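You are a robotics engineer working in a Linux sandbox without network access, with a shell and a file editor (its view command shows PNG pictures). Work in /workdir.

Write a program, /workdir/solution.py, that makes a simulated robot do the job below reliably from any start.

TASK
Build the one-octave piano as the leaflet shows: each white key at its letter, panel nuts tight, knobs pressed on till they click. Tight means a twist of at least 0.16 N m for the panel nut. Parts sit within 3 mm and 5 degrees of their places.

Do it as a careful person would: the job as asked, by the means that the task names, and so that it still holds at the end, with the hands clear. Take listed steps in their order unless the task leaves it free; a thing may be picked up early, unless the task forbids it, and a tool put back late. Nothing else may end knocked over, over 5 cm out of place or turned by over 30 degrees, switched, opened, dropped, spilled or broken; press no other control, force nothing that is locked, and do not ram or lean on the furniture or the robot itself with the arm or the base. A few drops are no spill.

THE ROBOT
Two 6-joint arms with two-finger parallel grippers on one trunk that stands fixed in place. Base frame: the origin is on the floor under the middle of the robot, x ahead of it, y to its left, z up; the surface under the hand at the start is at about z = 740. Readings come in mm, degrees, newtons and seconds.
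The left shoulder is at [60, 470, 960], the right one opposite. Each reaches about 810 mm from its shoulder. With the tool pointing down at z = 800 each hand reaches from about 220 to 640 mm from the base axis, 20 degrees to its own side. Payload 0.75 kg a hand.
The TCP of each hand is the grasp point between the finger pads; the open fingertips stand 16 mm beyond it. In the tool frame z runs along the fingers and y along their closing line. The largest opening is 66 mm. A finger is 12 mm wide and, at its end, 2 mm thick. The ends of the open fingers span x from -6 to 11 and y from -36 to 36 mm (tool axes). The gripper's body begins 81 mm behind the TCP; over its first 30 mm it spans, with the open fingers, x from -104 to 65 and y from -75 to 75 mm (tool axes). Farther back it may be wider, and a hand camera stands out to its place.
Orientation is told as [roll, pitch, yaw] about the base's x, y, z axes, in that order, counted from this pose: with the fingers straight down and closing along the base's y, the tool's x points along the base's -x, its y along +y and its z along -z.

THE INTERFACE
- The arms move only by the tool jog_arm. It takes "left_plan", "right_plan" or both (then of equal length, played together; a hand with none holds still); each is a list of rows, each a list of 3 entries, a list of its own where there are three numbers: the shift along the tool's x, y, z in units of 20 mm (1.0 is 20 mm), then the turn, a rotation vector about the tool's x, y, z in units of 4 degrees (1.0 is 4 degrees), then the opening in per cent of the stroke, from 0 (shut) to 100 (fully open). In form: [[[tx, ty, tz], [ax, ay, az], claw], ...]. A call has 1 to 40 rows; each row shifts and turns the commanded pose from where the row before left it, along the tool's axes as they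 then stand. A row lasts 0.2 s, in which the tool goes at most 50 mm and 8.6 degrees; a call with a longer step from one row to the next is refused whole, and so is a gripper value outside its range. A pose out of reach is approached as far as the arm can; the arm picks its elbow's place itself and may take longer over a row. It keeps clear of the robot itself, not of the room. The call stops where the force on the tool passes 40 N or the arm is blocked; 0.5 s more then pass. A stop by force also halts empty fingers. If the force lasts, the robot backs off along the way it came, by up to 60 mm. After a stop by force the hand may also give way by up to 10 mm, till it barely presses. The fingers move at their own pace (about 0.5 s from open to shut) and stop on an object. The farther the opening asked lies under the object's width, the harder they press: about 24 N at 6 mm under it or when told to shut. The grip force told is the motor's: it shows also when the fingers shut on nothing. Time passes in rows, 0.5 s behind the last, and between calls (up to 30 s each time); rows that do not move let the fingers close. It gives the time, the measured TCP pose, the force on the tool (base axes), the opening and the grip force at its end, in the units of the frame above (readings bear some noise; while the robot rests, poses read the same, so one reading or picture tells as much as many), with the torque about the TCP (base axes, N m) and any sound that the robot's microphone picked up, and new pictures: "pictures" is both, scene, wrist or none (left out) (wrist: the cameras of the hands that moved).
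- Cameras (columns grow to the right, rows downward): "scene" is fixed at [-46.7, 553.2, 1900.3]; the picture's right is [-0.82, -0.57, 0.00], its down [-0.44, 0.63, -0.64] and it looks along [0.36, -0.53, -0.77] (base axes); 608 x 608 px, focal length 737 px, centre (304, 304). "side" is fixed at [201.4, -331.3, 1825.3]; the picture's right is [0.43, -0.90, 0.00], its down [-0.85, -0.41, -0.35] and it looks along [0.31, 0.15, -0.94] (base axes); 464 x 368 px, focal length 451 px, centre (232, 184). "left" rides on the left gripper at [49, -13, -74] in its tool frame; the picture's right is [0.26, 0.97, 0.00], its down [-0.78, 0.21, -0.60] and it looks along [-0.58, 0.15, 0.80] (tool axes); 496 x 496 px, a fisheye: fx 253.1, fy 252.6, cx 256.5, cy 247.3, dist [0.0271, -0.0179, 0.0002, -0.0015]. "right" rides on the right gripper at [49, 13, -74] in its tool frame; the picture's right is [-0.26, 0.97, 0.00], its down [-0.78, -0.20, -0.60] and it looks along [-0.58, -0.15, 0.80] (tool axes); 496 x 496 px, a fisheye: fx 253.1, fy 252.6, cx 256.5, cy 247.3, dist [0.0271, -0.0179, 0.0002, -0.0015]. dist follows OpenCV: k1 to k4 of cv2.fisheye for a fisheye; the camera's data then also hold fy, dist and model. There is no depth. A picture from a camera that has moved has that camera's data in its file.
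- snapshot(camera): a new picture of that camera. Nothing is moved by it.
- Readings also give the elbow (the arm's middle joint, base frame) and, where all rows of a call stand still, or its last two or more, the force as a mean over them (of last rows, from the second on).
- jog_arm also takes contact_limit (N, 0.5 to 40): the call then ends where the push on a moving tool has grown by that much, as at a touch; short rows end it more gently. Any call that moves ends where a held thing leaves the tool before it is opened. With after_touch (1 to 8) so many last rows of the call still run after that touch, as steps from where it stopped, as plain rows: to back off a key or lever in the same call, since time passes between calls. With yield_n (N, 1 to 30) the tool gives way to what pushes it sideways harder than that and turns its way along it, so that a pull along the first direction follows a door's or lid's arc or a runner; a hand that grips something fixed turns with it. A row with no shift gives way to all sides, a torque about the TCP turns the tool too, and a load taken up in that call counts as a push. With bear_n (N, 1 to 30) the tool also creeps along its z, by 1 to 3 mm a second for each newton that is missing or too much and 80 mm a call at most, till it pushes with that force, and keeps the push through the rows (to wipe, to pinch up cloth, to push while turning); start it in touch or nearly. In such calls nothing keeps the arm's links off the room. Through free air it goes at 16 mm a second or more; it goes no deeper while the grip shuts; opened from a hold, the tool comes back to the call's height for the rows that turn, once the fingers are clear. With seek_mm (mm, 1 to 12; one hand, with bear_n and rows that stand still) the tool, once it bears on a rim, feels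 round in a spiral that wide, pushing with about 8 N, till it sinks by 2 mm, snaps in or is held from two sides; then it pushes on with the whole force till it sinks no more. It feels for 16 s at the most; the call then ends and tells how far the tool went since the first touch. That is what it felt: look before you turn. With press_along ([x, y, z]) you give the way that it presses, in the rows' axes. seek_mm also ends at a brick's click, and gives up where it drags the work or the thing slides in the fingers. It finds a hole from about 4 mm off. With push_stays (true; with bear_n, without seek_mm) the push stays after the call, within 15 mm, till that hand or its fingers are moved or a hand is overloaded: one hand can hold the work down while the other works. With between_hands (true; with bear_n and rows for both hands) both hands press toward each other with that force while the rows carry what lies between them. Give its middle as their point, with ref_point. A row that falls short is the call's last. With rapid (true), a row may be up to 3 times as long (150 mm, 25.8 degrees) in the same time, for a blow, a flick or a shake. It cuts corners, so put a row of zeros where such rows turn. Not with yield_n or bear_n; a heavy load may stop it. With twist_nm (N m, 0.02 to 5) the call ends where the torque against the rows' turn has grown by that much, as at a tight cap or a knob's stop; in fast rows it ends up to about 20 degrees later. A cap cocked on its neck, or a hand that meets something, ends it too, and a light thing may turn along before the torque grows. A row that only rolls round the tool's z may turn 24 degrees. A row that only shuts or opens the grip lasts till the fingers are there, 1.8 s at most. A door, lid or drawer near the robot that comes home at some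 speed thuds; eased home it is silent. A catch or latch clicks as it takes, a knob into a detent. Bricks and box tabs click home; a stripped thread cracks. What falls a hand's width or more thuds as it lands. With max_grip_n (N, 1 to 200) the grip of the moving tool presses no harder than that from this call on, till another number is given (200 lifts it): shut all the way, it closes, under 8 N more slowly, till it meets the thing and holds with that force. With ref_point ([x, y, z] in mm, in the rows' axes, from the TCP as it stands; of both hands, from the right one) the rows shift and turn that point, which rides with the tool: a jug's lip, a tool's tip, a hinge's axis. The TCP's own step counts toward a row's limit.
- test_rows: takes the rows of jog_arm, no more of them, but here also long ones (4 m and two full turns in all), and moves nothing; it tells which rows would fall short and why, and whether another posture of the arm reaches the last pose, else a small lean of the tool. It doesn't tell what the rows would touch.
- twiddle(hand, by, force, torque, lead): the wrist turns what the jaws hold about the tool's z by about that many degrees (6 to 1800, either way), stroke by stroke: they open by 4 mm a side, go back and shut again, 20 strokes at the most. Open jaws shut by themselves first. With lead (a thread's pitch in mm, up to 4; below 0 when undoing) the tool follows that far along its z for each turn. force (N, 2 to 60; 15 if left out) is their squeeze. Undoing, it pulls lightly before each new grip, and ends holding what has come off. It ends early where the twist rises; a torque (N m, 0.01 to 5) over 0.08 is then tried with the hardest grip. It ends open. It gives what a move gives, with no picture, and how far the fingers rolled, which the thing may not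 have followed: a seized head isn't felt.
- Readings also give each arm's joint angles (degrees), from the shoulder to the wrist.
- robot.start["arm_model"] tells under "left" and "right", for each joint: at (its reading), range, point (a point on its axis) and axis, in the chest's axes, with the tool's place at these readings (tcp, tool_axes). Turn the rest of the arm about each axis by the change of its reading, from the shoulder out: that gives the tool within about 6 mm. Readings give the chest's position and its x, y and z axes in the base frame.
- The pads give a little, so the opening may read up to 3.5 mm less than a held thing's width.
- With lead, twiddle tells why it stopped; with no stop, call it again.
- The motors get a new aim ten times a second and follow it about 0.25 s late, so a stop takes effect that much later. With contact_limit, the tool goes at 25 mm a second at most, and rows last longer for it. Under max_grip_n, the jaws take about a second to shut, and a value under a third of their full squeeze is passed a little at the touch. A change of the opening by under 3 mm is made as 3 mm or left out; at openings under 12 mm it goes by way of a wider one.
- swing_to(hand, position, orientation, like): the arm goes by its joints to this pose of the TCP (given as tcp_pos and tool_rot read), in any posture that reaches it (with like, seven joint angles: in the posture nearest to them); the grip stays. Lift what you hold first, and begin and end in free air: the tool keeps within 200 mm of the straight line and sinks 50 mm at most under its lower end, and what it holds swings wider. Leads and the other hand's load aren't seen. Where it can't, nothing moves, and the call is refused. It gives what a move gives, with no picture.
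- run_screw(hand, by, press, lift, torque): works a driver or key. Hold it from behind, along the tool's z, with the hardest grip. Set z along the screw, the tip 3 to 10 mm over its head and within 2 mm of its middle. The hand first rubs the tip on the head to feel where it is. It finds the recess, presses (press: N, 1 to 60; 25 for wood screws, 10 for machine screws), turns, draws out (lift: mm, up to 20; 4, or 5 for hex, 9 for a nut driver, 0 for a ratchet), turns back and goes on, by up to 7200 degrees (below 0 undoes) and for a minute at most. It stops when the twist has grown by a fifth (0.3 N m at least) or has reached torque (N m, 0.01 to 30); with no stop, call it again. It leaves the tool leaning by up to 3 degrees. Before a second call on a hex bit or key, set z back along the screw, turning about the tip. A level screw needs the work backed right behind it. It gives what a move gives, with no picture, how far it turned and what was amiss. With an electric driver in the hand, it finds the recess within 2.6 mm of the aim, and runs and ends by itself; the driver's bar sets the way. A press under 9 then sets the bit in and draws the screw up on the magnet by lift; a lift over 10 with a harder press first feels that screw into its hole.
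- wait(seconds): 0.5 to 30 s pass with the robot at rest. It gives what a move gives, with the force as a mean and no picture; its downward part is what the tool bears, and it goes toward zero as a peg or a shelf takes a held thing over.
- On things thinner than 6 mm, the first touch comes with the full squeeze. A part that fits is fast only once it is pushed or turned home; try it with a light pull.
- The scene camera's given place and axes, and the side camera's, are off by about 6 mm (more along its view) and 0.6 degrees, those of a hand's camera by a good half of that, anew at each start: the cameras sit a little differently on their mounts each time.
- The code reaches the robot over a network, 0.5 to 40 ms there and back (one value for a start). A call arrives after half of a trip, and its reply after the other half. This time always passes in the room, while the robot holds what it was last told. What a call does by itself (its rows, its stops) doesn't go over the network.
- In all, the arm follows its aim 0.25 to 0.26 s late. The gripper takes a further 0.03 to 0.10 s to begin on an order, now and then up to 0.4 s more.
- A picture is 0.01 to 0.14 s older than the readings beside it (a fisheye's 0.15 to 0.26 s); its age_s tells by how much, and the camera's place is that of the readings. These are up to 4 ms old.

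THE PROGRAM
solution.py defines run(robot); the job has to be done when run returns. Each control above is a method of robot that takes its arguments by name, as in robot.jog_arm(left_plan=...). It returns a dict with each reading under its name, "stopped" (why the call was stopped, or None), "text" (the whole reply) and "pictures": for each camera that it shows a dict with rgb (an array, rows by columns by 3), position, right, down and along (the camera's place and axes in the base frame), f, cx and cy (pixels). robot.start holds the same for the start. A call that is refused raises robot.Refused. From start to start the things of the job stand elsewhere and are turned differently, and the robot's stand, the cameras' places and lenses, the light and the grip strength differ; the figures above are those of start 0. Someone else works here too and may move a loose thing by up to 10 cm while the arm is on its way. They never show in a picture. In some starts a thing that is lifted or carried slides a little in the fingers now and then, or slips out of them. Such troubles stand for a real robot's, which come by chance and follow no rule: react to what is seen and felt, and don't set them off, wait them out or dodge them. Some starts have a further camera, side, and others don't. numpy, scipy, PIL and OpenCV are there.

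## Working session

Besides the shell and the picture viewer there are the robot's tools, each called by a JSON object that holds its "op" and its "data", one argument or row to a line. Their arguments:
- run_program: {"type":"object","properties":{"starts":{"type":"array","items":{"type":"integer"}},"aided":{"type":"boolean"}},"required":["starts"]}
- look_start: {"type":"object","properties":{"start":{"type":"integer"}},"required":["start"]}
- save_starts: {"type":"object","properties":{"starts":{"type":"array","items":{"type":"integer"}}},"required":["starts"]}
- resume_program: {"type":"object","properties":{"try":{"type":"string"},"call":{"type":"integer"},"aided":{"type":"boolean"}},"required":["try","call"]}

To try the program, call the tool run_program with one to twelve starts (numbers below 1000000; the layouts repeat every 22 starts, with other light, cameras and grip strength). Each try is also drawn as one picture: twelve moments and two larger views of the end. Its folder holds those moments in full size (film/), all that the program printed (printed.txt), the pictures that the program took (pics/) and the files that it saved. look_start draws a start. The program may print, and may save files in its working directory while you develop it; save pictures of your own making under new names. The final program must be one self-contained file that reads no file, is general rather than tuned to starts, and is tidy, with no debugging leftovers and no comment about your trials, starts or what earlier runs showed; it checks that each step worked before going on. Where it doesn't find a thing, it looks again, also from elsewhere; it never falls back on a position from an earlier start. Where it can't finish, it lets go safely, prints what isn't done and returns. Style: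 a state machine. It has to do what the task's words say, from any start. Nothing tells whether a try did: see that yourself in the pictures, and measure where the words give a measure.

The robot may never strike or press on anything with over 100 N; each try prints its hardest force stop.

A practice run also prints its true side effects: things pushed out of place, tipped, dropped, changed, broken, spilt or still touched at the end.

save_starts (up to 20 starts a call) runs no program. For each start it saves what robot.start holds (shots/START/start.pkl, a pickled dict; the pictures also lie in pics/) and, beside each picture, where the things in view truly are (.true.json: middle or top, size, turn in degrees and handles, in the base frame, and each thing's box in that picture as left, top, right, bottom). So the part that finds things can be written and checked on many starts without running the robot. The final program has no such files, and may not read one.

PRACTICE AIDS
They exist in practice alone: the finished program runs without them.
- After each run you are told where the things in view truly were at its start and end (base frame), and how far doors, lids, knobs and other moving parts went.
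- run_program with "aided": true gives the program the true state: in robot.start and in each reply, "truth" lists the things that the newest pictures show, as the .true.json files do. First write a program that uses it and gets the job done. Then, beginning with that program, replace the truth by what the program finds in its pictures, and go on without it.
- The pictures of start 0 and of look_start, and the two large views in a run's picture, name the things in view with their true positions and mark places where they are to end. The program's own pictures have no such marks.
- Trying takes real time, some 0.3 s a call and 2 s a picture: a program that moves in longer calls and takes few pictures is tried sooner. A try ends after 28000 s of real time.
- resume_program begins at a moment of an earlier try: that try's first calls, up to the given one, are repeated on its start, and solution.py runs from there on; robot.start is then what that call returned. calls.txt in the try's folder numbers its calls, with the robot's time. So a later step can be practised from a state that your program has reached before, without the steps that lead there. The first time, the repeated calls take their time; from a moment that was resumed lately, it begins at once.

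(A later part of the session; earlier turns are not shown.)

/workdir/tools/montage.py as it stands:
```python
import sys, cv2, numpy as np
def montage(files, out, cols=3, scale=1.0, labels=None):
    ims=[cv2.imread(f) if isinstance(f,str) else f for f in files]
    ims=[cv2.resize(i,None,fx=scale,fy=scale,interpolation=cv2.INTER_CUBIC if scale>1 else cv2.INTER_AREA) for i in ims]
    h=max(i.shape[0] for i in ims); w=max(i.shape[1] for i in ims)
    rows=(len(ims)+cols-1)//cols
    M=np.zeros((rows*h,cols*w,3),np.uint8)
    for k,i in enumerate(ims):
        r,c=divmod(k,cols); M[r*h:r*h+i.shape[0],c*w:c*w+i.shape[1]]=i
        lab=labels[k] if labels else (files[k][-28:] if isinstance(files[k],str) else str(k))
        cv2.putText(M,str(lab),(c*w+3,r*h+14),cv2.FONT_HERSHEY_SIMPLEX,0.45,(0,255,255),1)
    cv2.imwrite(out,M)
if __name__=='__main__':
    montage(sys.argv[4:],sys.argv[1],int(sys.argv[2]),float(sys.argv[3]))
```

```bash
cd /workdir; cat lib/60_plan.py; cat src/dev.py; cat tools/build.sh
```

```text
# ---------------------------------------------------------------- grips, ways and free room

JOINT_MARGIN = np.array([5, 1.2, 5, 5, 4, 5])
EASY_REACH = 572.0
HOVER, RELEASE = 42.0, 4.0
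Grip = namedtuple('Grip', 'tool held width span cost final')
Leg = namedtuple('Leg', 'side grip opening spot')


def pinches(x, y, z, headings, width, cost, final=True, leans=range(-30, 46, 5)):
    """Grips with the fingertips at one place of a part, the camera toward each heading, at every lean toward it."""
    found = []
    for heading, lean in itertools.product(headings, leans):
        tool = shift(x, y, z + 5 * abs(math.sin(math.radians(lean)))) @ turn(2, heading) @ turn(1, lean) @ turn(0, 180) @ shift(*-TIP)
        found.append(Grip(tool, tool, width, width, cost + (lean / 16) ** 2, final and abs(lean) < 26))
    return found


@functools.cache
def grips(part):
    found = []
    if part.kind == 'white':
        x, width = tail_x(part), float(np.ptp(part.shape.boxes[-3, 0]))
        for y, z, heading in itertools.product((-12, 3, 16, 27), (3, 7), (-90, 90)):
            found += pinches(x, y, z, [heading], width, ((y - 10) / 16) ** 2 + z / 4 + 2 * (heading > 0))
        found += pinches(0, -45, 3, (-90, 90), 22.6, 5, False) + pinches(x, 50, 3, (-90, 90), width, 3, False)
        found += pinches(x, 45.3, 14.5, (0, 180), 13, 5, False)
    elif part.kind == 'black':
        for y, heading in itertools.product((-25, -12, 0), (-90, 90)):
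            found += pinches(0, y, 14.5, [heading], 9.5, ((y - 8) / 16) ** 2 + 1.5 * (heading > 0))
        for y in (-30, 8, 32):
            found += pinches(0, y, 3, (-90, 90), 11.7, ((y - 8) / 20) ** 2, False)
        found += pinches(0, 24.9, 14.5, (0, 180), 13, 4, False)
    elif part.kind == 'board':
        for x in (-45, -30, -15, 0, 15, 30, 45):
            found += pinches(x, 8.9, 3, (0, 180), 12.4, (x / 22) ** 2)
    elif part.kind == 'panel':
        for x in (-25, 0, 25):
            found += pinches(x, 0, 1.2, (0, 180), 58, (x / 20) ** 2)
    elif part.kind == 'case':
        leans = (-20, -10, 0, 10, 20)
        for side in (-1, 1):
            for x in (25, 70):
                found += pinches(side * x, -79.9, 13.2, (0, 180), 4.2, 1, leans=leans) + pinches(side * x, 79, 36, (0, 180), 6, 0, leans=leans)
            for y, z in ((-68, 15), (-25, 15), (33, 37), (70, 37)):
                found += pinches(side * 107.5, y, z, (-90, 90), 21, 0, leans=leans)
    else:
        found = pinches(0, 0, 4, range(0, 360, 30), 2 * float(part.shape.hi[0]), 0, False)
        found = [g._replace(final=True, tool=g.tool @ shift(TIP[0]), held=g.held @ shift(TIP[0])) if g.cost == 0 else g for g in found]
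    return found


def skewed(grip, yaw, roll):
    """A grip that comes in askew, for the sake of reach; the part swings into line as the fingers shut."""
    tip, a, b = apply(grip.tool, TIP), math.radians(abs(yaw)), math.radians(abs(roll))
    span = round(grip.width / math.cos(a) + 22 * math.tan(a) + 16 * b)
    swing = turn(2, yaw) @ twist(np.r_[0, 0, 0, roll * np.cross(grip.tool[:3, 1], (0, 0, 1))])
    tool = shift(*tip + (0, 0, (span / 2 + 5) * b)) @ swing @ shift(*-tip) @ grip.tool
    return grip._replace(tool=tool, span=span, cost=grip.cost + (yaw / 11) ** 2 + (roll / 5) ** 2)


@functools.cache
def hand_points(gap):
    """Points on the skin of the fingers, the camera and the gripper's body."""
    points = [(x, side * (gap / 2 + y), 16 - back) for back in (0, 3, 6, 9, 13, 18, 25, 35, 46) for side in (-1, 1)
              for x in np.linspace(-1.3 - 0.36 * back, 8.7 + 0.21 * back, 5) for y in (0, 1.8 + 0.42 * back)]
    points += itertools.product((-26, 0, 28), (-gap / 2 - 27, -gap / 2, gap / 2, gap / 2 + 27), (-45,))
    points += itertools.product((35, 65), (-30, 0, 30), (-66,))
    points += itertools.product(np.linspace(-104, 65, 7), np.linspace(-75, 75, 7), (-81,))
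    points += itertools.product((-104, 65), (-75, 75), (-111,))
    return np.array(points)


def skin(shape):
    """Points on the edges of a shape."""
    return shape.edges[::3, :3]


def spread_out(poses, points):
    return points @ np.swapaxes(poses[:, :3, :3], 1, 2) + poses[:, None, :3, 3]


def raised(T, height):
    return shift(z=height) @ T


class Planner:
    """Chooses grips, ways and places that the arms reach and that touch nothing."""

    def __init__(self, world):
        self.world = world

    def clearance(self, X, without=(), up_to=20.0):
        """For each set of points, how far it stays from all known things."""
        least = np.full(X.shape[:2], up_to)
        for shape, T in self.world.obstacles(without):
            local = (X - T[:3, 3]) @ T[:3, :3]
            near = ((local > shape.lo - up_to) & (local < shape.hi + up_to)).all(2)
            if near.any():
                least[near] = np.minimum(least[near], shape.distance(local[near]))
        return least.min(1, initial=up_to)

    def strain(self, side, tools):
        """A cost for nearing the ends of the joints at these poses and above them; infinite beyond."""
        q = self.world.hands[side].readings_for(np.stack([tools, raised(tools, HOVER)]))
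        room = (np.minimum(q - JOINT_LOW, JOINT_HIGH - q) / JOINT_MARGIN - 1).min((0, 2))
        return np.where(room > 0, 3 * np.exp(-np.abs(room) / 1.8), np.inf)

    def rate(self, side, choices, pose, play, without=()):
        """The cost of having each grip, opened by play, on a part at this pose; infinite where it cannot be."""
        tools = pose @ np.array([g.tool for g in choices])
        cost = self.strain(side, tools)
        k = np.flatnonzero(np.isfinite(cost))
        if len(k):
            X = spread_out(tools[k], np.array([hand_points(min(choices[i].span + play, Arm.FULL_GAP)) for i in k]))
            room = np.minimum(self.clearance(X, without, 6.0), 1.5 * (X[..., 2].min(1) - TABLE_Z))
            cost[k] += np.where(room > 0.2, 1.5 * np.exp(-np.abs(room) / 1.5), np.inf)
        return cost

    def pick_costs(self, side, thing, choices):
        """The cost of each grip on a thing where it lies, and the opening to come down with."""
        plays = np.array([12.0, 8.0, 5.0])
        costs = np.array([self.rate(side, choices, thing.pose, play) + (12 - play) / 4 for play in plays])
        return costs.min(0), np.array([g.span for g in choices]) + plays[costs.argmin(0)]

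    def seat_costs(self, thing, choices):
        """The cost of each grip for fitting a part, and how high above its seat it has to be let go."""
        seat, drops = self.world.case.pose @ thing.part.seat, np.array([0.0, 3.0, 6.0])
        if thing.shape.round:
            return np.full(len(choices), self.rate('right', choices, seat, 8, [thing]).min()), np.zeros(len(choices))
        costs = np.array([self.rate('right', choices, raised(seat, drop), RELEASE, [thing]) + drop / 2 for drop in drops])
        return costs.min(0), drops[costs.argmin(0)]

    def leg(self, thing):
        """The next move of a part: straight to its seat, or to a spot on the table from where it can go there."""
        finals = [g for g in grips(thing.part) if g.final]
        at_seat = self.seat_costs(thing, finals)[0] + [g.cost for g in finals]
        if not np.isfinite(at_seat).any():
            return None
        costs, openings = self.pick_costs('right', thing, finals)
        k = np.argmin(costs + at_seat)
        direct = Leg('right', finals[k], openings[k], None) if np.isfinite(costs[k] + at_seat[k]) else None
        if costs[k] + at_seat[k] < at_seat.min() + 6:
            return direct
        best = np.argsort(at_seat)[:12]
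        cost, ferry = self.ferry(thing, [finals[i] for i in best], at_seat[best])
        return ferry if cost + 3 < costs[k] + at_seat[k] else direct

    def spots(self, thing):
        """Free places on the table, with a cost for a near neighbour."""
        yaws = [0] if thing.shape.round else range(0, 360, 20)
        poses = np.array([on_table(x, y, yaw) for x in range(290, 620, 25) for y in range(-500, 260, 25) for yaw in yaws])
        X = spread_out(poses, thing.shape.edges[::8, :3])
        on_top = X[:, :, 0].min(1) > self.world.front
        room = self.clearance(X[on_top], [thing], 25.0)
        return poses[on_top][room > 9], (25 - room[room > 9]) / 8

    def ferry(self, thing, finals, at_seat):
        """The cheapest way to a spot where one of these grips can be had: its cost and its leg."""
        spots, crowded = self.spots(thing)
        after = np.array([self.strain('right', spots @ g.tool) + cost for g, cost in zip(finals, at_seat)]).min(0)
        after = np.where(np.isfinite(after), after, 30 + norm(spots[:, :2, 3] - SHOULDER['right'][:2]) / 20) + crowded
        after += norm(spots[:, :2, 3] - thing.pose[:2, 3]) / 300
        options = []
        for cost, side, grip, opening in self.picks(thing):
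            total = cost / 2 + self.strain(side, spots @ grip.held) + after
            options += [(total[i], Leg(side, grip, opening, spots[i])) for i in np.argsort(total)[:10]]
        best = np.inf, None
        for cost, leg in sorted(options, key=lambda o: o[0])[:40]:
            cost += self.rate(leg.side, [leg.grip._replace(tool=leg.grip.held, span=leg.grip.width)], leg.spot, 10, [thing])[0]
            best = min(best, (cost, leg), key=lambda o: o[0])
        return best

    def picks(self, thing):
        """The best ways for either hand to take a thing, skewed ones only if need be: cost, side, grip and opening."""
        options, plain = [], grips(thing.part)
        for skews in ([], [(yaw, 0) for yaw in (-30, -15, 15, 30)], itertools.product((-30, -15, 0, 15, 30), (-15, 15))):
            choices = [skewed(g, *skew) for skew in skews for g in plain if not g.final and thing.part.kind in ('white', 'black')]
            choices = choices if skews else plain
            for side in SHOULDER if choices else ():
                costs, openings = self.pick_costs(side, thing, choices)
                costs += [g.cost for g in choices]
                options += [(costs[k], side, choices[k], openings[k]) for k in np.argsort(costs)[:10] if np.isfinite(costs[k])]
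            if any(option[0] < 14 for option in options):
                break
        return options

    def stretch(self, case_poses, parts):
        """How far the farthest of these seats lies from the right shoulder."""
        seats = spread_out(case_poses, np.array([part.seat[:3, 3] for part in parts]))
        return norm(seats[..., :2] - self.world.hands['right'].stand[:2, 3] - SHOULDER['right'][:2]).max(1)

    def pull(self, parts):
        """A pull that brings the seats nearer: the grip, its opening and the case's poses on the way; None if there is no room."""
        case, choices = self.world.case, grips(CASE)
        costs, openings = self.pick_costs('right', case, choices)
        costs += [g.cost for g in choices]
        places = {tuple(apply(choices[k].tool, TIP)[:2].round()): k for k in np.argsort(-costs) if np.isfinite(costs[k])}
        rim, inside = np.vstack([CASE.shape.edges[::3, :3] * (1, 1, 0) + (0, 0, z) for z in (1, 18)]), [case, *self.world.seated()]
        rim = rim[(np.abs(rim[:, :2]) > CASE.shape.hi[:2] - 1).any(1)]
        margin = min(9.0, self.clearance(apply(case.pose, rim)[None], inside)[0] - 0.5)
        toward = math.degrees(math.atan2(*(SHOULDER['right'] - case.pose[:3, 3])[1::-1]))
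        now, options = max(self.stretch(case.pose[None], parts)[0], EASY_REACH), []
        for (place, k), heading in itertools.product(places.items(), toward + np.arange(-75, 76, 15)):
            poses = self.slide(case.pose, np.array(place), heading)
            turned = np.abs([yaw_of(inv(self.world.case_at_first) @ T) for T in poses])
            free = (self.clearance(spread_out(poses, rim), inside, 10.0) > margin) & np.isfinite(self.strain('right', poses @ choices[k].tool))
            cost = np.maximum(self.stretch(poses, parts), EASY_REACH) + 0.6 * np.arange(len(poses)) + 0.3 * turned + 2 * costs[k]
            good = np.logical_and.accumulate(free & (turned < 22)) & (cost < now - 6)
            options += [(cost[n], choices[k], openings[k], poses[:n + 1]) for n in np.flatnonzero(good) if n > 1]
        return next((o[1:] for o in sorted(options, key=lambda o: o[0])[:120] if self.leaves_room(o[3][-1])), None)

    def leaves_room(self, pose):
        """True if the parts that would lie close to the case at this pose could still be taken."""
        case, before = self.world.case, self.world.case.local
        gaps = [(t, *(CASE.shape.distance(apply(inv(T) @ t.pose, skin(t.shape))).min() for T in (pose, before)))
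                for t in self.world.things[1:] if t.found and t.parent is None]
        case.local = pose
        try:
            return all(np.isfinite([self.rate(side, grips(t.part), t.pose, 10).min() for side in SHOULDER]).any()
                       for t, new, old in gaps if new < min(35, old - 2))
        finally:
            case.local = before

    @staticmethod
    def slide(pose, place, heading, step=6.0, gyration=150.0):
        """The poses of the case while one place of it is pulled along a straight line."""
        poses, way = [], step * turn(2, heading)[:3, 0]
        for _ in range(28):
            v = way @ pose[:3, :3]
            angle = math.degrees((place[0] * v[1] - place[1] * v[0]) / (gyration ** 2 + place @ place))
            pose = shift(*way) @ pose @ shift(*place) @ turn(2, angle) @ shift(*-place)
            poses.append(pose)
        return np.array(poses)

    def within_reach(self, side, tool):
        """The pose, drawn toward the shoulder if the arm is too short for it."""
        inward = np.r_[(SHOULDER[side] - tool[:3, 3])[:2], 0]
        poses = np.array([shift(*(d * inward / norm(inward))) @ tool for d in range(0, 120, 2)])
        return poses[np.argmax(self.world.hands[side].readings_for(poses)[:, 2] > JOINT_LOW[2] + 1)]

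    def hover(self, side, tool, gap):
        """A pose over a grip from which to look at it."""
        poses = np.array([self.within_reach(side, raised(tool, HOVER + more)) for more in range(0, 60, 8)])
        free = self.clearance(spread_out(poses, hand_points(gap)), [WALL, LEAFLET_STAND]) > 9
        return poses[np.argmax(free) if free.any() else -1]

    def way(self, side, goal, gap, held=None):
        """Goals for going up, across at the lowest safe height, and down to a pose."""
        start, points = self.world.hands[side].pose, hand_points(gap)
        if held:
            points = np.vstack([points, apply(held.local, skin(held.shape))])
        lowest = [apply(T, points)[:, 2].min() - TABLE_Z for T in (start, goal)]
        for height in range(40, 150, 8):
            ends = [self.within_reach(side, raised(T, max(0, height - low))) for T, low in zip((start, goal), lowest)]
            X = spread_out(np.array([ends[0], *line(side, *ends, 10)]), points)
            if self.clearance(X[:, X[..., 2].min(0) < TABLE_Z + 90], [held, WALL, LEAFLET_STAND]).min() > 12 and X[..., 2].min() > TABLE_Z + 33:
                break
        return [*ends, goal]




# ================================================================ development hooks
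import pickle as _pickle, time as _time, os as _os, io as _io, traceback as _tb
np.set_printoptions(suppress=True, linewidth=200, precision=2)
def _table(robot):
    T = {k: v for k, v in globals().items() if isinstance(v, (type, Shape, Part)) and not k.startswith('_')}
    for p in [CASE, *LEAFLET]: T['part ' + p.name] = p; T['shape ' + p.name] = p.shape
    T['robot'] = robot
    return T
def _dump(obj, path, robot=None):
    ids = {id(v): k for k, v in _table(robot).items() if v is not None}
    class P(_pickle.Pickler):
        def persistent_id(self, o): return ids.get(id(o))
    with open(path, 'wb') as f: P(f).dump(obj)
def _load(path, robot=None):
    T = _table(robot)
    class U(_pickle.Unpickler):
        def persistent_load(self, k): return T[k]
    return U(open(path, 'rb')).load()
class _Robot:
    def __init__(s, r): s.r, s.n, s.start, s.clock = r, 0, r.start, 0; s.Refused = r.Refused; s.truth = None; s.looks = 0
    def __getattr__(s, k):
        f = getattr(s.r, k)
        def g(**a):
            rep = f(**a); s.n += 1; s.clock = rep.get('clock', s.clock)
            if rep.get('truth'): s.truth = rep['truth']
            if rep.get('stopped') or k not in ('jog_arm', 'swing_to', 'snapshot') or set(a) - {'left_plan', 'right_plan', 'pictures', 'hand', 'position', 'orientation', 'like', 'camera'} or rep.get('sound'):
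                _say('CALL', k, {x: y for x, y in a.items() if 'plan' not in x}, '\n      '.join(l for l in rep['text'].split('\n') if not l.startswith(('left_', 'chest', 'right_elbow', 'right_joint', 'clock', 'truth')))[:900])
            return rep
        return g
_R = None; _LOG = None; _MOVES = []
def _say(*a):
    print('[%d %.0fs]' % (_R.n, _R.clock), *a, file=_LOG, flush=True)
def _draw(view, scene):
    im = (255 * (np.clip(view.rgb[:, :, ::-1], 0, 255) / 255) ** .7).astype(np.uint8).copy()
    if scene:
        pr = Probes(view, scene, range(len(scene)), 1, 4)
        if len(pr.uv):
            sh, w = pr.nearest(np.zeros(len(pr.uv)), 3.0); q = w / (pr.strength + 1e-9) * (1 + (sh / 1.8) ** 2) ** 2
            for uv, s, w, st in zip(pr.uv, sh, q, pr.strength):
                if st > 0.05:
                    cv2.circle(im, tuple(int(v) for v in np.round(uv * 8)), 4, (0, 255, 0) if w > .3 and abs(s) < .6 else (0, 255, 255) if w > .3 and abs(s) < 1.3 else (0, 0, 255) if w > .3 else (255, 0, 255), -1, cv2.LINE_AA, 3)
    return im
_look0, _view0, _send0, _follow0 = World.look, View.__init__, Arm.send, Arm.follow
def _view(self, data): _view0(self, data); self.data = data
def _look(self, hand, view, focus=None):
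    _R.looks = getattr(_R, 'looks', 0) + 1; name = 'look/%04d_%03d' % (_R.n, _R.looks)
    _dump((self, hand, view.data, np.packbits(view.free), focus), name + '.pkl'); t0 = _time.process_time()
    was = {t: (t.found, t.part.name) for t in self.things}; p0 = hand.pose
    r = _look0(self, hand, view, focus)
    news = ['%s%s' % ('+' if t.found else '-', t.part.name) for t in self.things if t.found != was[t][0]] + ['%s=>%s' % (was[t][1], t.part.name) for t in self.things if t.found and was[t][0] and t.part.name != was[t][1]]
    _say('look', name[5:], hand.side[0], '%.1fs' % (_time.process_time() - t0), 'jump %.1f' % norm(hand.pose[:3, 3] - p0[:3, 3]), 'case %.2f/%d' % (self.case.agreement, self.case.edges),
         '%s %.2f/%d' % (focus.part.name, focus.agreement, focus.edges) if focus else '', *news,
         'poor: ' + ','.join('%s %.2f/%d' % (t.part.name, t.agreement, t.edges) for t in self.things if t.found and t.edges > t.least_edges and t.agreement < .35))
    if focus is not None and focus.parent is hand:
        _say('   in hand', untwist(shift(*-TIP) @ focus.local @ _J.leg.grip.held @ shift(*TIP)), 'to seat', untwist(inv(self.case.pose @ focus.part.seat) @ focus.pose))
    return r
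def _send(self, aims, picture=False, **o):
    q0 = self.hand.q; r = _send0(self, aims, picture, **o)
    _MOVES.append((_R.n, _R.clock, self.side, q0, inverse(self.side, np.array(aims)), self.hand.q, getattr(self, 'target', None), self.sag.copy(), self.friction.copy(), _J.state.name, self.reply[self.side + '_contact_force'], self.gap)); self.target = None
    return r
def _follow(self, poses, *a, **k):
    self.target = self.hand.readings_for(poses[-1]); return _follow0(self, poses, *a, **k)
def _trace(self, *a):
    if not isinstance(a[0], str):
        h, goal, ends = a; R = self.world.case.pose[:3, :3]
        _say('   h %.1f' % h, ((apply(self.arm.pose, ends) - apply(goal, ends)) @ R).ravel(), np.array(self.arm.reply['right_contact_force']), self.arm.gap)
    else: _say('  ', *a)
_settle0 = Arm.settle
def _settle(self, goal, points, within, tries=6):
    n, m = _R.n, self.miss(goal, points); r = _settle0(self, goal, points, within, tries); _say('   settle %.1f -> %.2f in %d' % (m, self.miss(goal, points), _R.n - n)); return r
def run(robot):
    global _R, _LOG, _J
    World.look, View.__init__, Arm.send, Arm.follow, Job.trace, Arm.settle = _look, _view, _send, _follow, _trace, _settle
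    _R = _Robot(robot); _LOG = open('log.txt', 'w'); _os.makedirs('look', exist_ok=True); _os.makedirs('state', exist_ok=True)
    if RESUME:
        _J, _R.n, _R.looks = _load(RESUME, _R)
    else: _J = Job(_R)
    job = _J; t0 = _time.time()
    try:
        while job.state:
            _dump((job, _R.n, getattr(_R, 'looks', 0)), 'state/%04d_%s.pkl' % (_R.n, job.state.name), _R)
            if STOP(job): break
            extra = ''
            if job.state is State.PICK:
                g = job.leg.grip; extra = '%s tip %s lean %.0f head %.0f span %.0f open %.0f %s' % (job.leg.side, apply(g.tool, TIP), math.degrees(math.asin(g.held[2, 0])) * -1, yaw_of(g.held), g.span, job.leg.opening, '' if job.leg.spot is None else job.leg.spot[:2, 3])
            if job.state is State.PULL: extra = 'tip %s from %s %.0f to %s %.0f' % (apply(job.tug[0].tool, TIP), job.world.case.pose[:2, 3], yaw_of(job.world.case.pose), job.tug[2][-1][:2, 3], yaw_of(job.tug[2][-1]))
            if job.state is not State.CHOOSE: _say(job.state.name, job.todo[0].name if job.todo else '', extra)
            job.step()
    except Exception:
        _say(_tb.format_exc()); print(_tb.format_exc()[-600:])
    _say('end; real %.0f s, cpu %.0f s' % (_time.time() - t0, _time.process_time()))
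    _pickle.dump(_MOVES, open('moves.pkl', 'wb'))
#!/bin/bash
# build.sh [STOP expr] [resume state file]
cd /workdir
{ cat lib/*.py; cat src/dev.py; echo "STOP = lambda job: ${1:-False}"; echo "RESUME = '${2:+/workdir/$2}'"; [ -n "$3" ] && cat $3; } > solution.py
python -c "import ast;ast.parse(open('solution.py').read())"
```

View /workdir/start0/pics/000_scene.png

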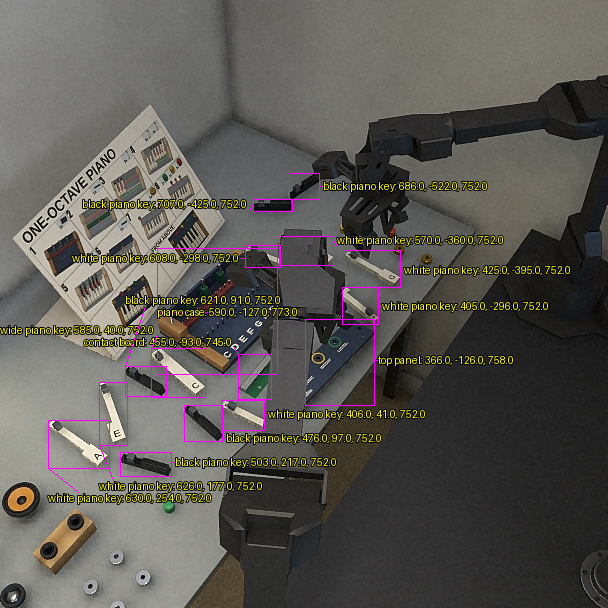

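```bash
cd /workdir; ls runs/012_start0 runs/012_start0/state | head -80; cat tools/dl.py; cat tools/mock.py; cat src/e10.py
```

```text
runs/012_start0:
calls.txt
film
film.png
log.txt
look
moves.pkl
pics
printed.txt
solution.py
state

runs/012_start0/state:
0000_SURVEY.pkl
0017_CHOOSE.pkl
0017_FIND.pkl
0017_PICK.pkl
0024_FIT.pkl
0044_CHECK.pkl
0046_CHOOSE.pkl
0046_PULL.pkl
0058_CHOOSE.pkl
0058_PULL.pkl
0072_CHOOSE.pkl
0072_PICK.pkl
0081_FIT.pkl
0108_CHECK.pkl
0110_CHOOSE.pkl
0110_PICK.pkl
0119_FIT.pkl
0143_CHECK.pkl
0145_CHOOSE.pkl
0145_PICK.pkl
0157_SET_DOWN.pkl
0164_CHOOSE.pkl
0164_PICK.pkl
0178_FIT.pkl
0203_CHECK.pkl
0205_CHOOSE.pkl
0205_PICK.pkl
0212_FIT.pkl
0232_CHECK.pkl
0234_CHOOSE.pkl
import glob, pickle, sys, time, json, os
os.environ.setdefault('OPENBLAS_NUM_THREADS','1')
_src=''.join(open(f).read() for f in sorted(glob.glob('/workdir/lib/*.py')))
open('/workdir/tmp/lib.py','w').write(_src)
exec(compile(_src,'/workdir/tmp/lib.py','exec'))
np.set_printoptions(suppress=True,linewidth=220,precision=2)
sys.path.insert(0,'/workdir/tools')
from montage import montage
def truth(start):
    T={}
    for f in sorted(glob.glob(f'/workdir/shots/{start%22}/pics/*.true.json'),key=lambda f:'scene' not in f):
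        for t in json.load(open(f))['things']: T.setdefault((t['name'],tuple(t['centre'])),t)
    return list(T.values())
def draw(view, scene, S=1, box=None, gamma=0.7, mask=True):
    im=(255*(np.clip(view.rgb[:,:,::-1],0,255)/255)**gamma).astype(np.uint8)
    im=cv2.resize(im,None,fx=S,fy=S,interpolation=cv2.INTER_CUBIC)
    if mask:
        m=cv2.resize(view.free,None,fx=S,fy=S,interpolation=cv2.INTER_NEAREST); cs,_=cv2.findContours(m,cv2.RETR_LIST,cv2.CHAIN_APPROX_NONE); cv2.drawContours(im,cs,-1,(255,120,0),1)
    if scene:
      pr=Probes(view,scene,range(len(scene)),1,4)
      if len(pr.uv):
        sh,w=pr.nearest(np.zeros(len(pr.uv)),3.0); q=w/(pr.strength+1e-9)*(1+(sh/1.8)**2)**2
        for uv,s,w,st in zip(pr.uv,sh,q,pr.strength):
            if st<0.05: continue
            c=(0,255,0) if (w>0.3 and abs(s)<0.6) else (0,255,255) if (w>.3 and abs(s)<1.3) else (0,0,255) if w>0.3 else (255,0,255)
            p=((uv+.5)*S-.5)
            cv2.circle(im,(int(round(p[0]*8)),int(round(p[1]*8))),4 if S<2 else 7,c,-1,cv2.LINE_AA,3)
    if box is not None: im=im[int(box[1]*S):int(box[3]*S),int(box[0]*S):int(box[2]*S)]
    return im
"""mock.py START [events]: runs solution.py on a kinematic mock in tmp/mock"""
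import sys, os, json, glob, pickle, shutil
os.environ.setdefault('OPENBLAS_NUM_THREADS','1')
exec(compile(open('/workdir/solution.py').read(),'/workdir/solution.py','exec'))
exec(''.join(l for l in open('/workdir/tools/dl.py').read().split('from montage import montage')[1].split('def draw')[0]))
exec(open('/workdir/tools/lay.py').read().split('\n',1)[1].split('def topmap')[0])
class Refused(Exception): pass
class Mock:
    Refused=Refused
    def __init__(s,n,events):
        st=pickle.load(open(f'/workdir/shots/{n}/start.pkl','rb')); s.st=st; s.rng=np.random.default_rng(n); s.events=events; s.n=0
        s.T={p:T for p,T in tworld(n)}; P=lambda x,y:min(norm(T[:2,3]-(x,y))-.8*p.shape.radius for p,T in s.T.items())
        for p in LEAFLET:
            while p not in s.T:
                x,y=s.rng.uniform(350,560),(s.rng.uniform(-540,-400) if p.kind!='green' else s.rng.uniform(150,280))
                if P(x,y)>p.shape.radius+5: s.T[p]=on_table(x,y,-90)
        s.cmd={h:Arm.reading(st,h) for h in SHOULDER}; s.q={h:inverse(h,s.cmd[h]) for h in SHOULDER}; s.gap=dict(left=66.,right=66.); s.held={}; s.inside={}; s.clock=0
        s.off={h:s.rng.normal(size=6)*JOINT_DOUBT*.6 for h in SHOULDER}
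        s.mount={h:inv(s.cmd[h])@View(st['pictures'][h]).told for h in SHOULDER}; s.rays={}; s.start=s.reply([])
    def tool(s,h): return forward(h,s.q[h]+s.off[h])
    def pic(s,h):
        d=dict(s.st['pictures'][h]); v=View(d); cam=s.tool(h)@s.mount[h]
        if h not in s.rays: r,c=np.indices((496,496)); s.rays[h]=v.rays(np.dstack([c,r]).reshape(-1,2).astype(float))
        scene=[(p.shape,inv(cam)@T) for p,T in s.T.items()]; _,t,f=render(scene,s.rays[h]); col,first=palette(scene)
        im=col[first[t]+f].reshape(496,496,3).astype(np.float32); v.hide_hand(s.mount[h],s.gap[h]); im[cv2.dilate(v.free,np.ones((7,7),np.uint8))==0]=25
        told=forward(h,s.q[h])@s.mount[h]; d.update(rgb=(cv2.GaussianBlur(im,(0,0),.8)+s.rng.normal(size=im.shape)*2).clip(0,255).astype(np.uint8),position=told[:3,3],right=told[:3,0],down=told[:3,1],along=told[:3,2]); return d
    def reply(s,pics,stopped=None,**k):
        r=dict(stopped=stopped,text='',clock=s.clock,pictures={h:s.pic(h) for h in pics},**k); s.n+=1
        for h in SHOULDER:
            T=forward(h,s.q[h]); r.update({h+'_tcp_pos':T[:3,3],h+'_tool_rot':Rotation.from_matrix((T@DOWN)[:3,:3]).as_euler('xyz',degrees=True),h+'_finger_gap':s.gap[h],h+'_contact_force':[0,0,0],h+'_ft_torque':[0,0,0],h+'_joint angles':[0]*7})
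        for e in s.events.get(s.n,()): e(s)
        return r
    def go(s,h):
        a=inverse(h,s.cmd[h])-(0,-.7,-.3,0,-.1,0); f=np.array([.13,.6,.4,.12,.15,.1]); s.q[h]=np.clip(s.q[h],a-f,a+f)
        if h in s.held:
            p,L=s.held[h]; T=s.tool(h)@L; s.T[p]=on_table(*T[:2,3],yaw_of(T)) if p is CASE else T
            for c,L in s.inside.items(): s.T[c]=s.T[CASE]@L
    def drop(s,h):
        p,_=s.held.pop(h); T=s.T[p]
        for o in LEAFLET:
            if p is not CASE and o.kind==p.kind and norm(untwist(inv(s.T[CASE]@o.seat)@T)[:2])<2: s.inside[p]=o.seat; s.T[p]=s.T[CASE]@o.seat; print('  mock: seated',p.name,'at',o.name,untwist(inv(s.T[p])@T)); return
        s.T[p]=on_table(*T[:2,3],yaw_of(T))
    def claw(s,h,g):
        if h in s.held:
            if g>s.gap[h]: s.drop(h); s.gap[h]=g
            return
        if g<1:
            ys=np.arange(-s.gap[h]/2,s.gap[h]/2,.2); X=apply(s.tool(h),np.c_[0*ys+3.7,ys,0*ys+13.5])
            for p,T in s.T.items():
                k=p.shape.distance(apply(inv(T),X))<0
                if k.any():
                    s.gap[h]=k.sum()*.2-1; s.inside.pop(p,None); s.held[h]=(p,shift(y=-ys[k].mean()*(p is not CASE))@inv(s.tool(h))@T); return
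        s.gap[h]=g
    def jog_arm(s,left_plan=None,right_plan=None,pictures='none',**k):
        h,rows=('left',left_plan) if left_plan else ('right',right_plan); assert 1<=len(rows)<=40
        for t,a,c in rows:
            assert norm(np.array(t))<=2.5 and norm(np.array(a))*4<=8.6 and 0<=c<=100
            s.cmd[h]=s.cmd[h]@twist(np.r_[np.array(t)*20,np.array(a)*4]); s.go(h); s.claw(h,c*.66); s.clock+=.2
        return s.reply([h] if pictures=='wrist' else [])
    def swing_to(s,hand,position,orientation,like):
        s.cmd[hand]=frame(Rotation.from_euler('xyz',orientation,degrees=True).as_matrix(),position)@DOWN; s.go(hand); return s.reply([])
    def snapshot(s,camera): return s.reply([camera])
n=int(sys.argv[1]); d=f'/workdir/tmp/mock{n}'; shutil.rmtree(d,ignore_errors=True); os.makedirs(d); os.chdir(d)
robot=Mock(n,eval(sys.argv[2]) if len(sys.argv)>2 else {}); calibrate_mount=lambda v,told,gap:told
run(robot)

import pickle
def euler_of(T): return Rotation.from_matrix((T @ DOWN)[:3, :3]).as_euler('xyz', degrees=True)
def on_grid(T): return frame(Rotation.from_euler('xyz', euler_of(T).round(2), degrees=True).as_matrix(), T[:3, 3].round(1)) @ DOWN
def run(robot):
    side = 'right'; log = []; rng = np.random.default_rng(1); np.set_printoptions(suppress=True, precision=2, linewidth=200)
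    class A: pass
    A.r = robot.start; A.sag = np.array([0, -1.0, -.45, 0, 0, 0.]); A.fr = np.array([.15, .7, .45, .1, .1, .1])
    def q(): return inverse(side, Arm.reading(A.r, side))
    def swing(T):
        T = on_grid(T); A.r = robot.swing_to(hand=side, position=T[:3, 3].tolist(), orientation=euler_of(T).tolist(), like=list(A.r['right_joint angles'])); A.aim = T
    def send(aims):
        rows = []
        for T in aims:
            d = untwist(inv(A.aim) @ T); d = np.r_[d[:3].round(1), d[3:].round(2)]
            if T is getattr(A, 'last', None): d *= 0
            A.last = T
            rows.append([(d[:3] / 20).tolist(), (d[3:] / 4).tolist(), 100]); A.aim = on_grid(A.aim @ twist(d))
        A.r = robot.jog_arm(right_plan=rows, pictures='none')
    def step(T0, T1, n, learn=True):
        q0, q1 = inverse(side, T0), inverse(side, T1); way = np.clip((q1 - q0) / .04, -1, 1)
        aims = [forward(side, q0 + (q1 - q0) * (k + 1) / n + A.sag + way * A.fr) for k in range(n)]
        send(aims + aims[-1:])
        e = untwist(inv(Arm.reading(A.r, side)) @ T1)
        if learn: A.sag += np.linalg.solve(jacobian(side, q1), e * (.8, .8, .8, .3, .3, .3))
        return -e, q1 - q0
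    try:
        for home in (shift(480, -150, 810) @ DOWN, shift(400, -250, 810) @ twist([0, 0, 0, 0, -10, 0]) @ DOWN):
            w = inverse(side, home)[0]; Rw = turn(2, w)
            swing(raised(home, 30))
            for tilt, n in ((0, 2), (.4, 2), (.7, 2), (.7, 4), (0, 2)):
                E = []
                for rep in range(5):
                    base = shift(*rng.normal(size=3) * 2) @ home
                    def pose(h):
                        v = Rw[:3, :3] @ np.array([.85, 1, 0]) * tilt * (10 - h) / 5
                        return shift(*base[:3, 3] + (0, 0, h)) @ twist(np.r_[0, 0, 0, v]) @ frame(base[:3, :3])
                    step(Arm.reading(A.r, side), pose(36), 3, False); row = []
                    for h in (30, 25, 20, 15, 10, 5):
                        e, dq = step(pose(h + 5), pose(h), n); row.append(np.r_[Rw[:3, :3].T @ home[:3, :3] @ e[:3], Rw[:3, :3].T @ home[:3, :3] @ e[3:]])
                    E.append(row)
                E = np.array(E); print('tilt', tilt, 'n', n, 'dq', dq, 'sag', A.sag)
                print('   first', np.sqrt((E[:, 0] ** 2).mean(0)), 'later', np.sqrt((E[:, 2:] ** 2).mean((0, 1))), 'max', np.abs(E[:, 2:, :3]).max((0, 1)))
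                log.append(E)
    finally:
        pickle.dump(log, open('log.pkl', 'wb'))
```

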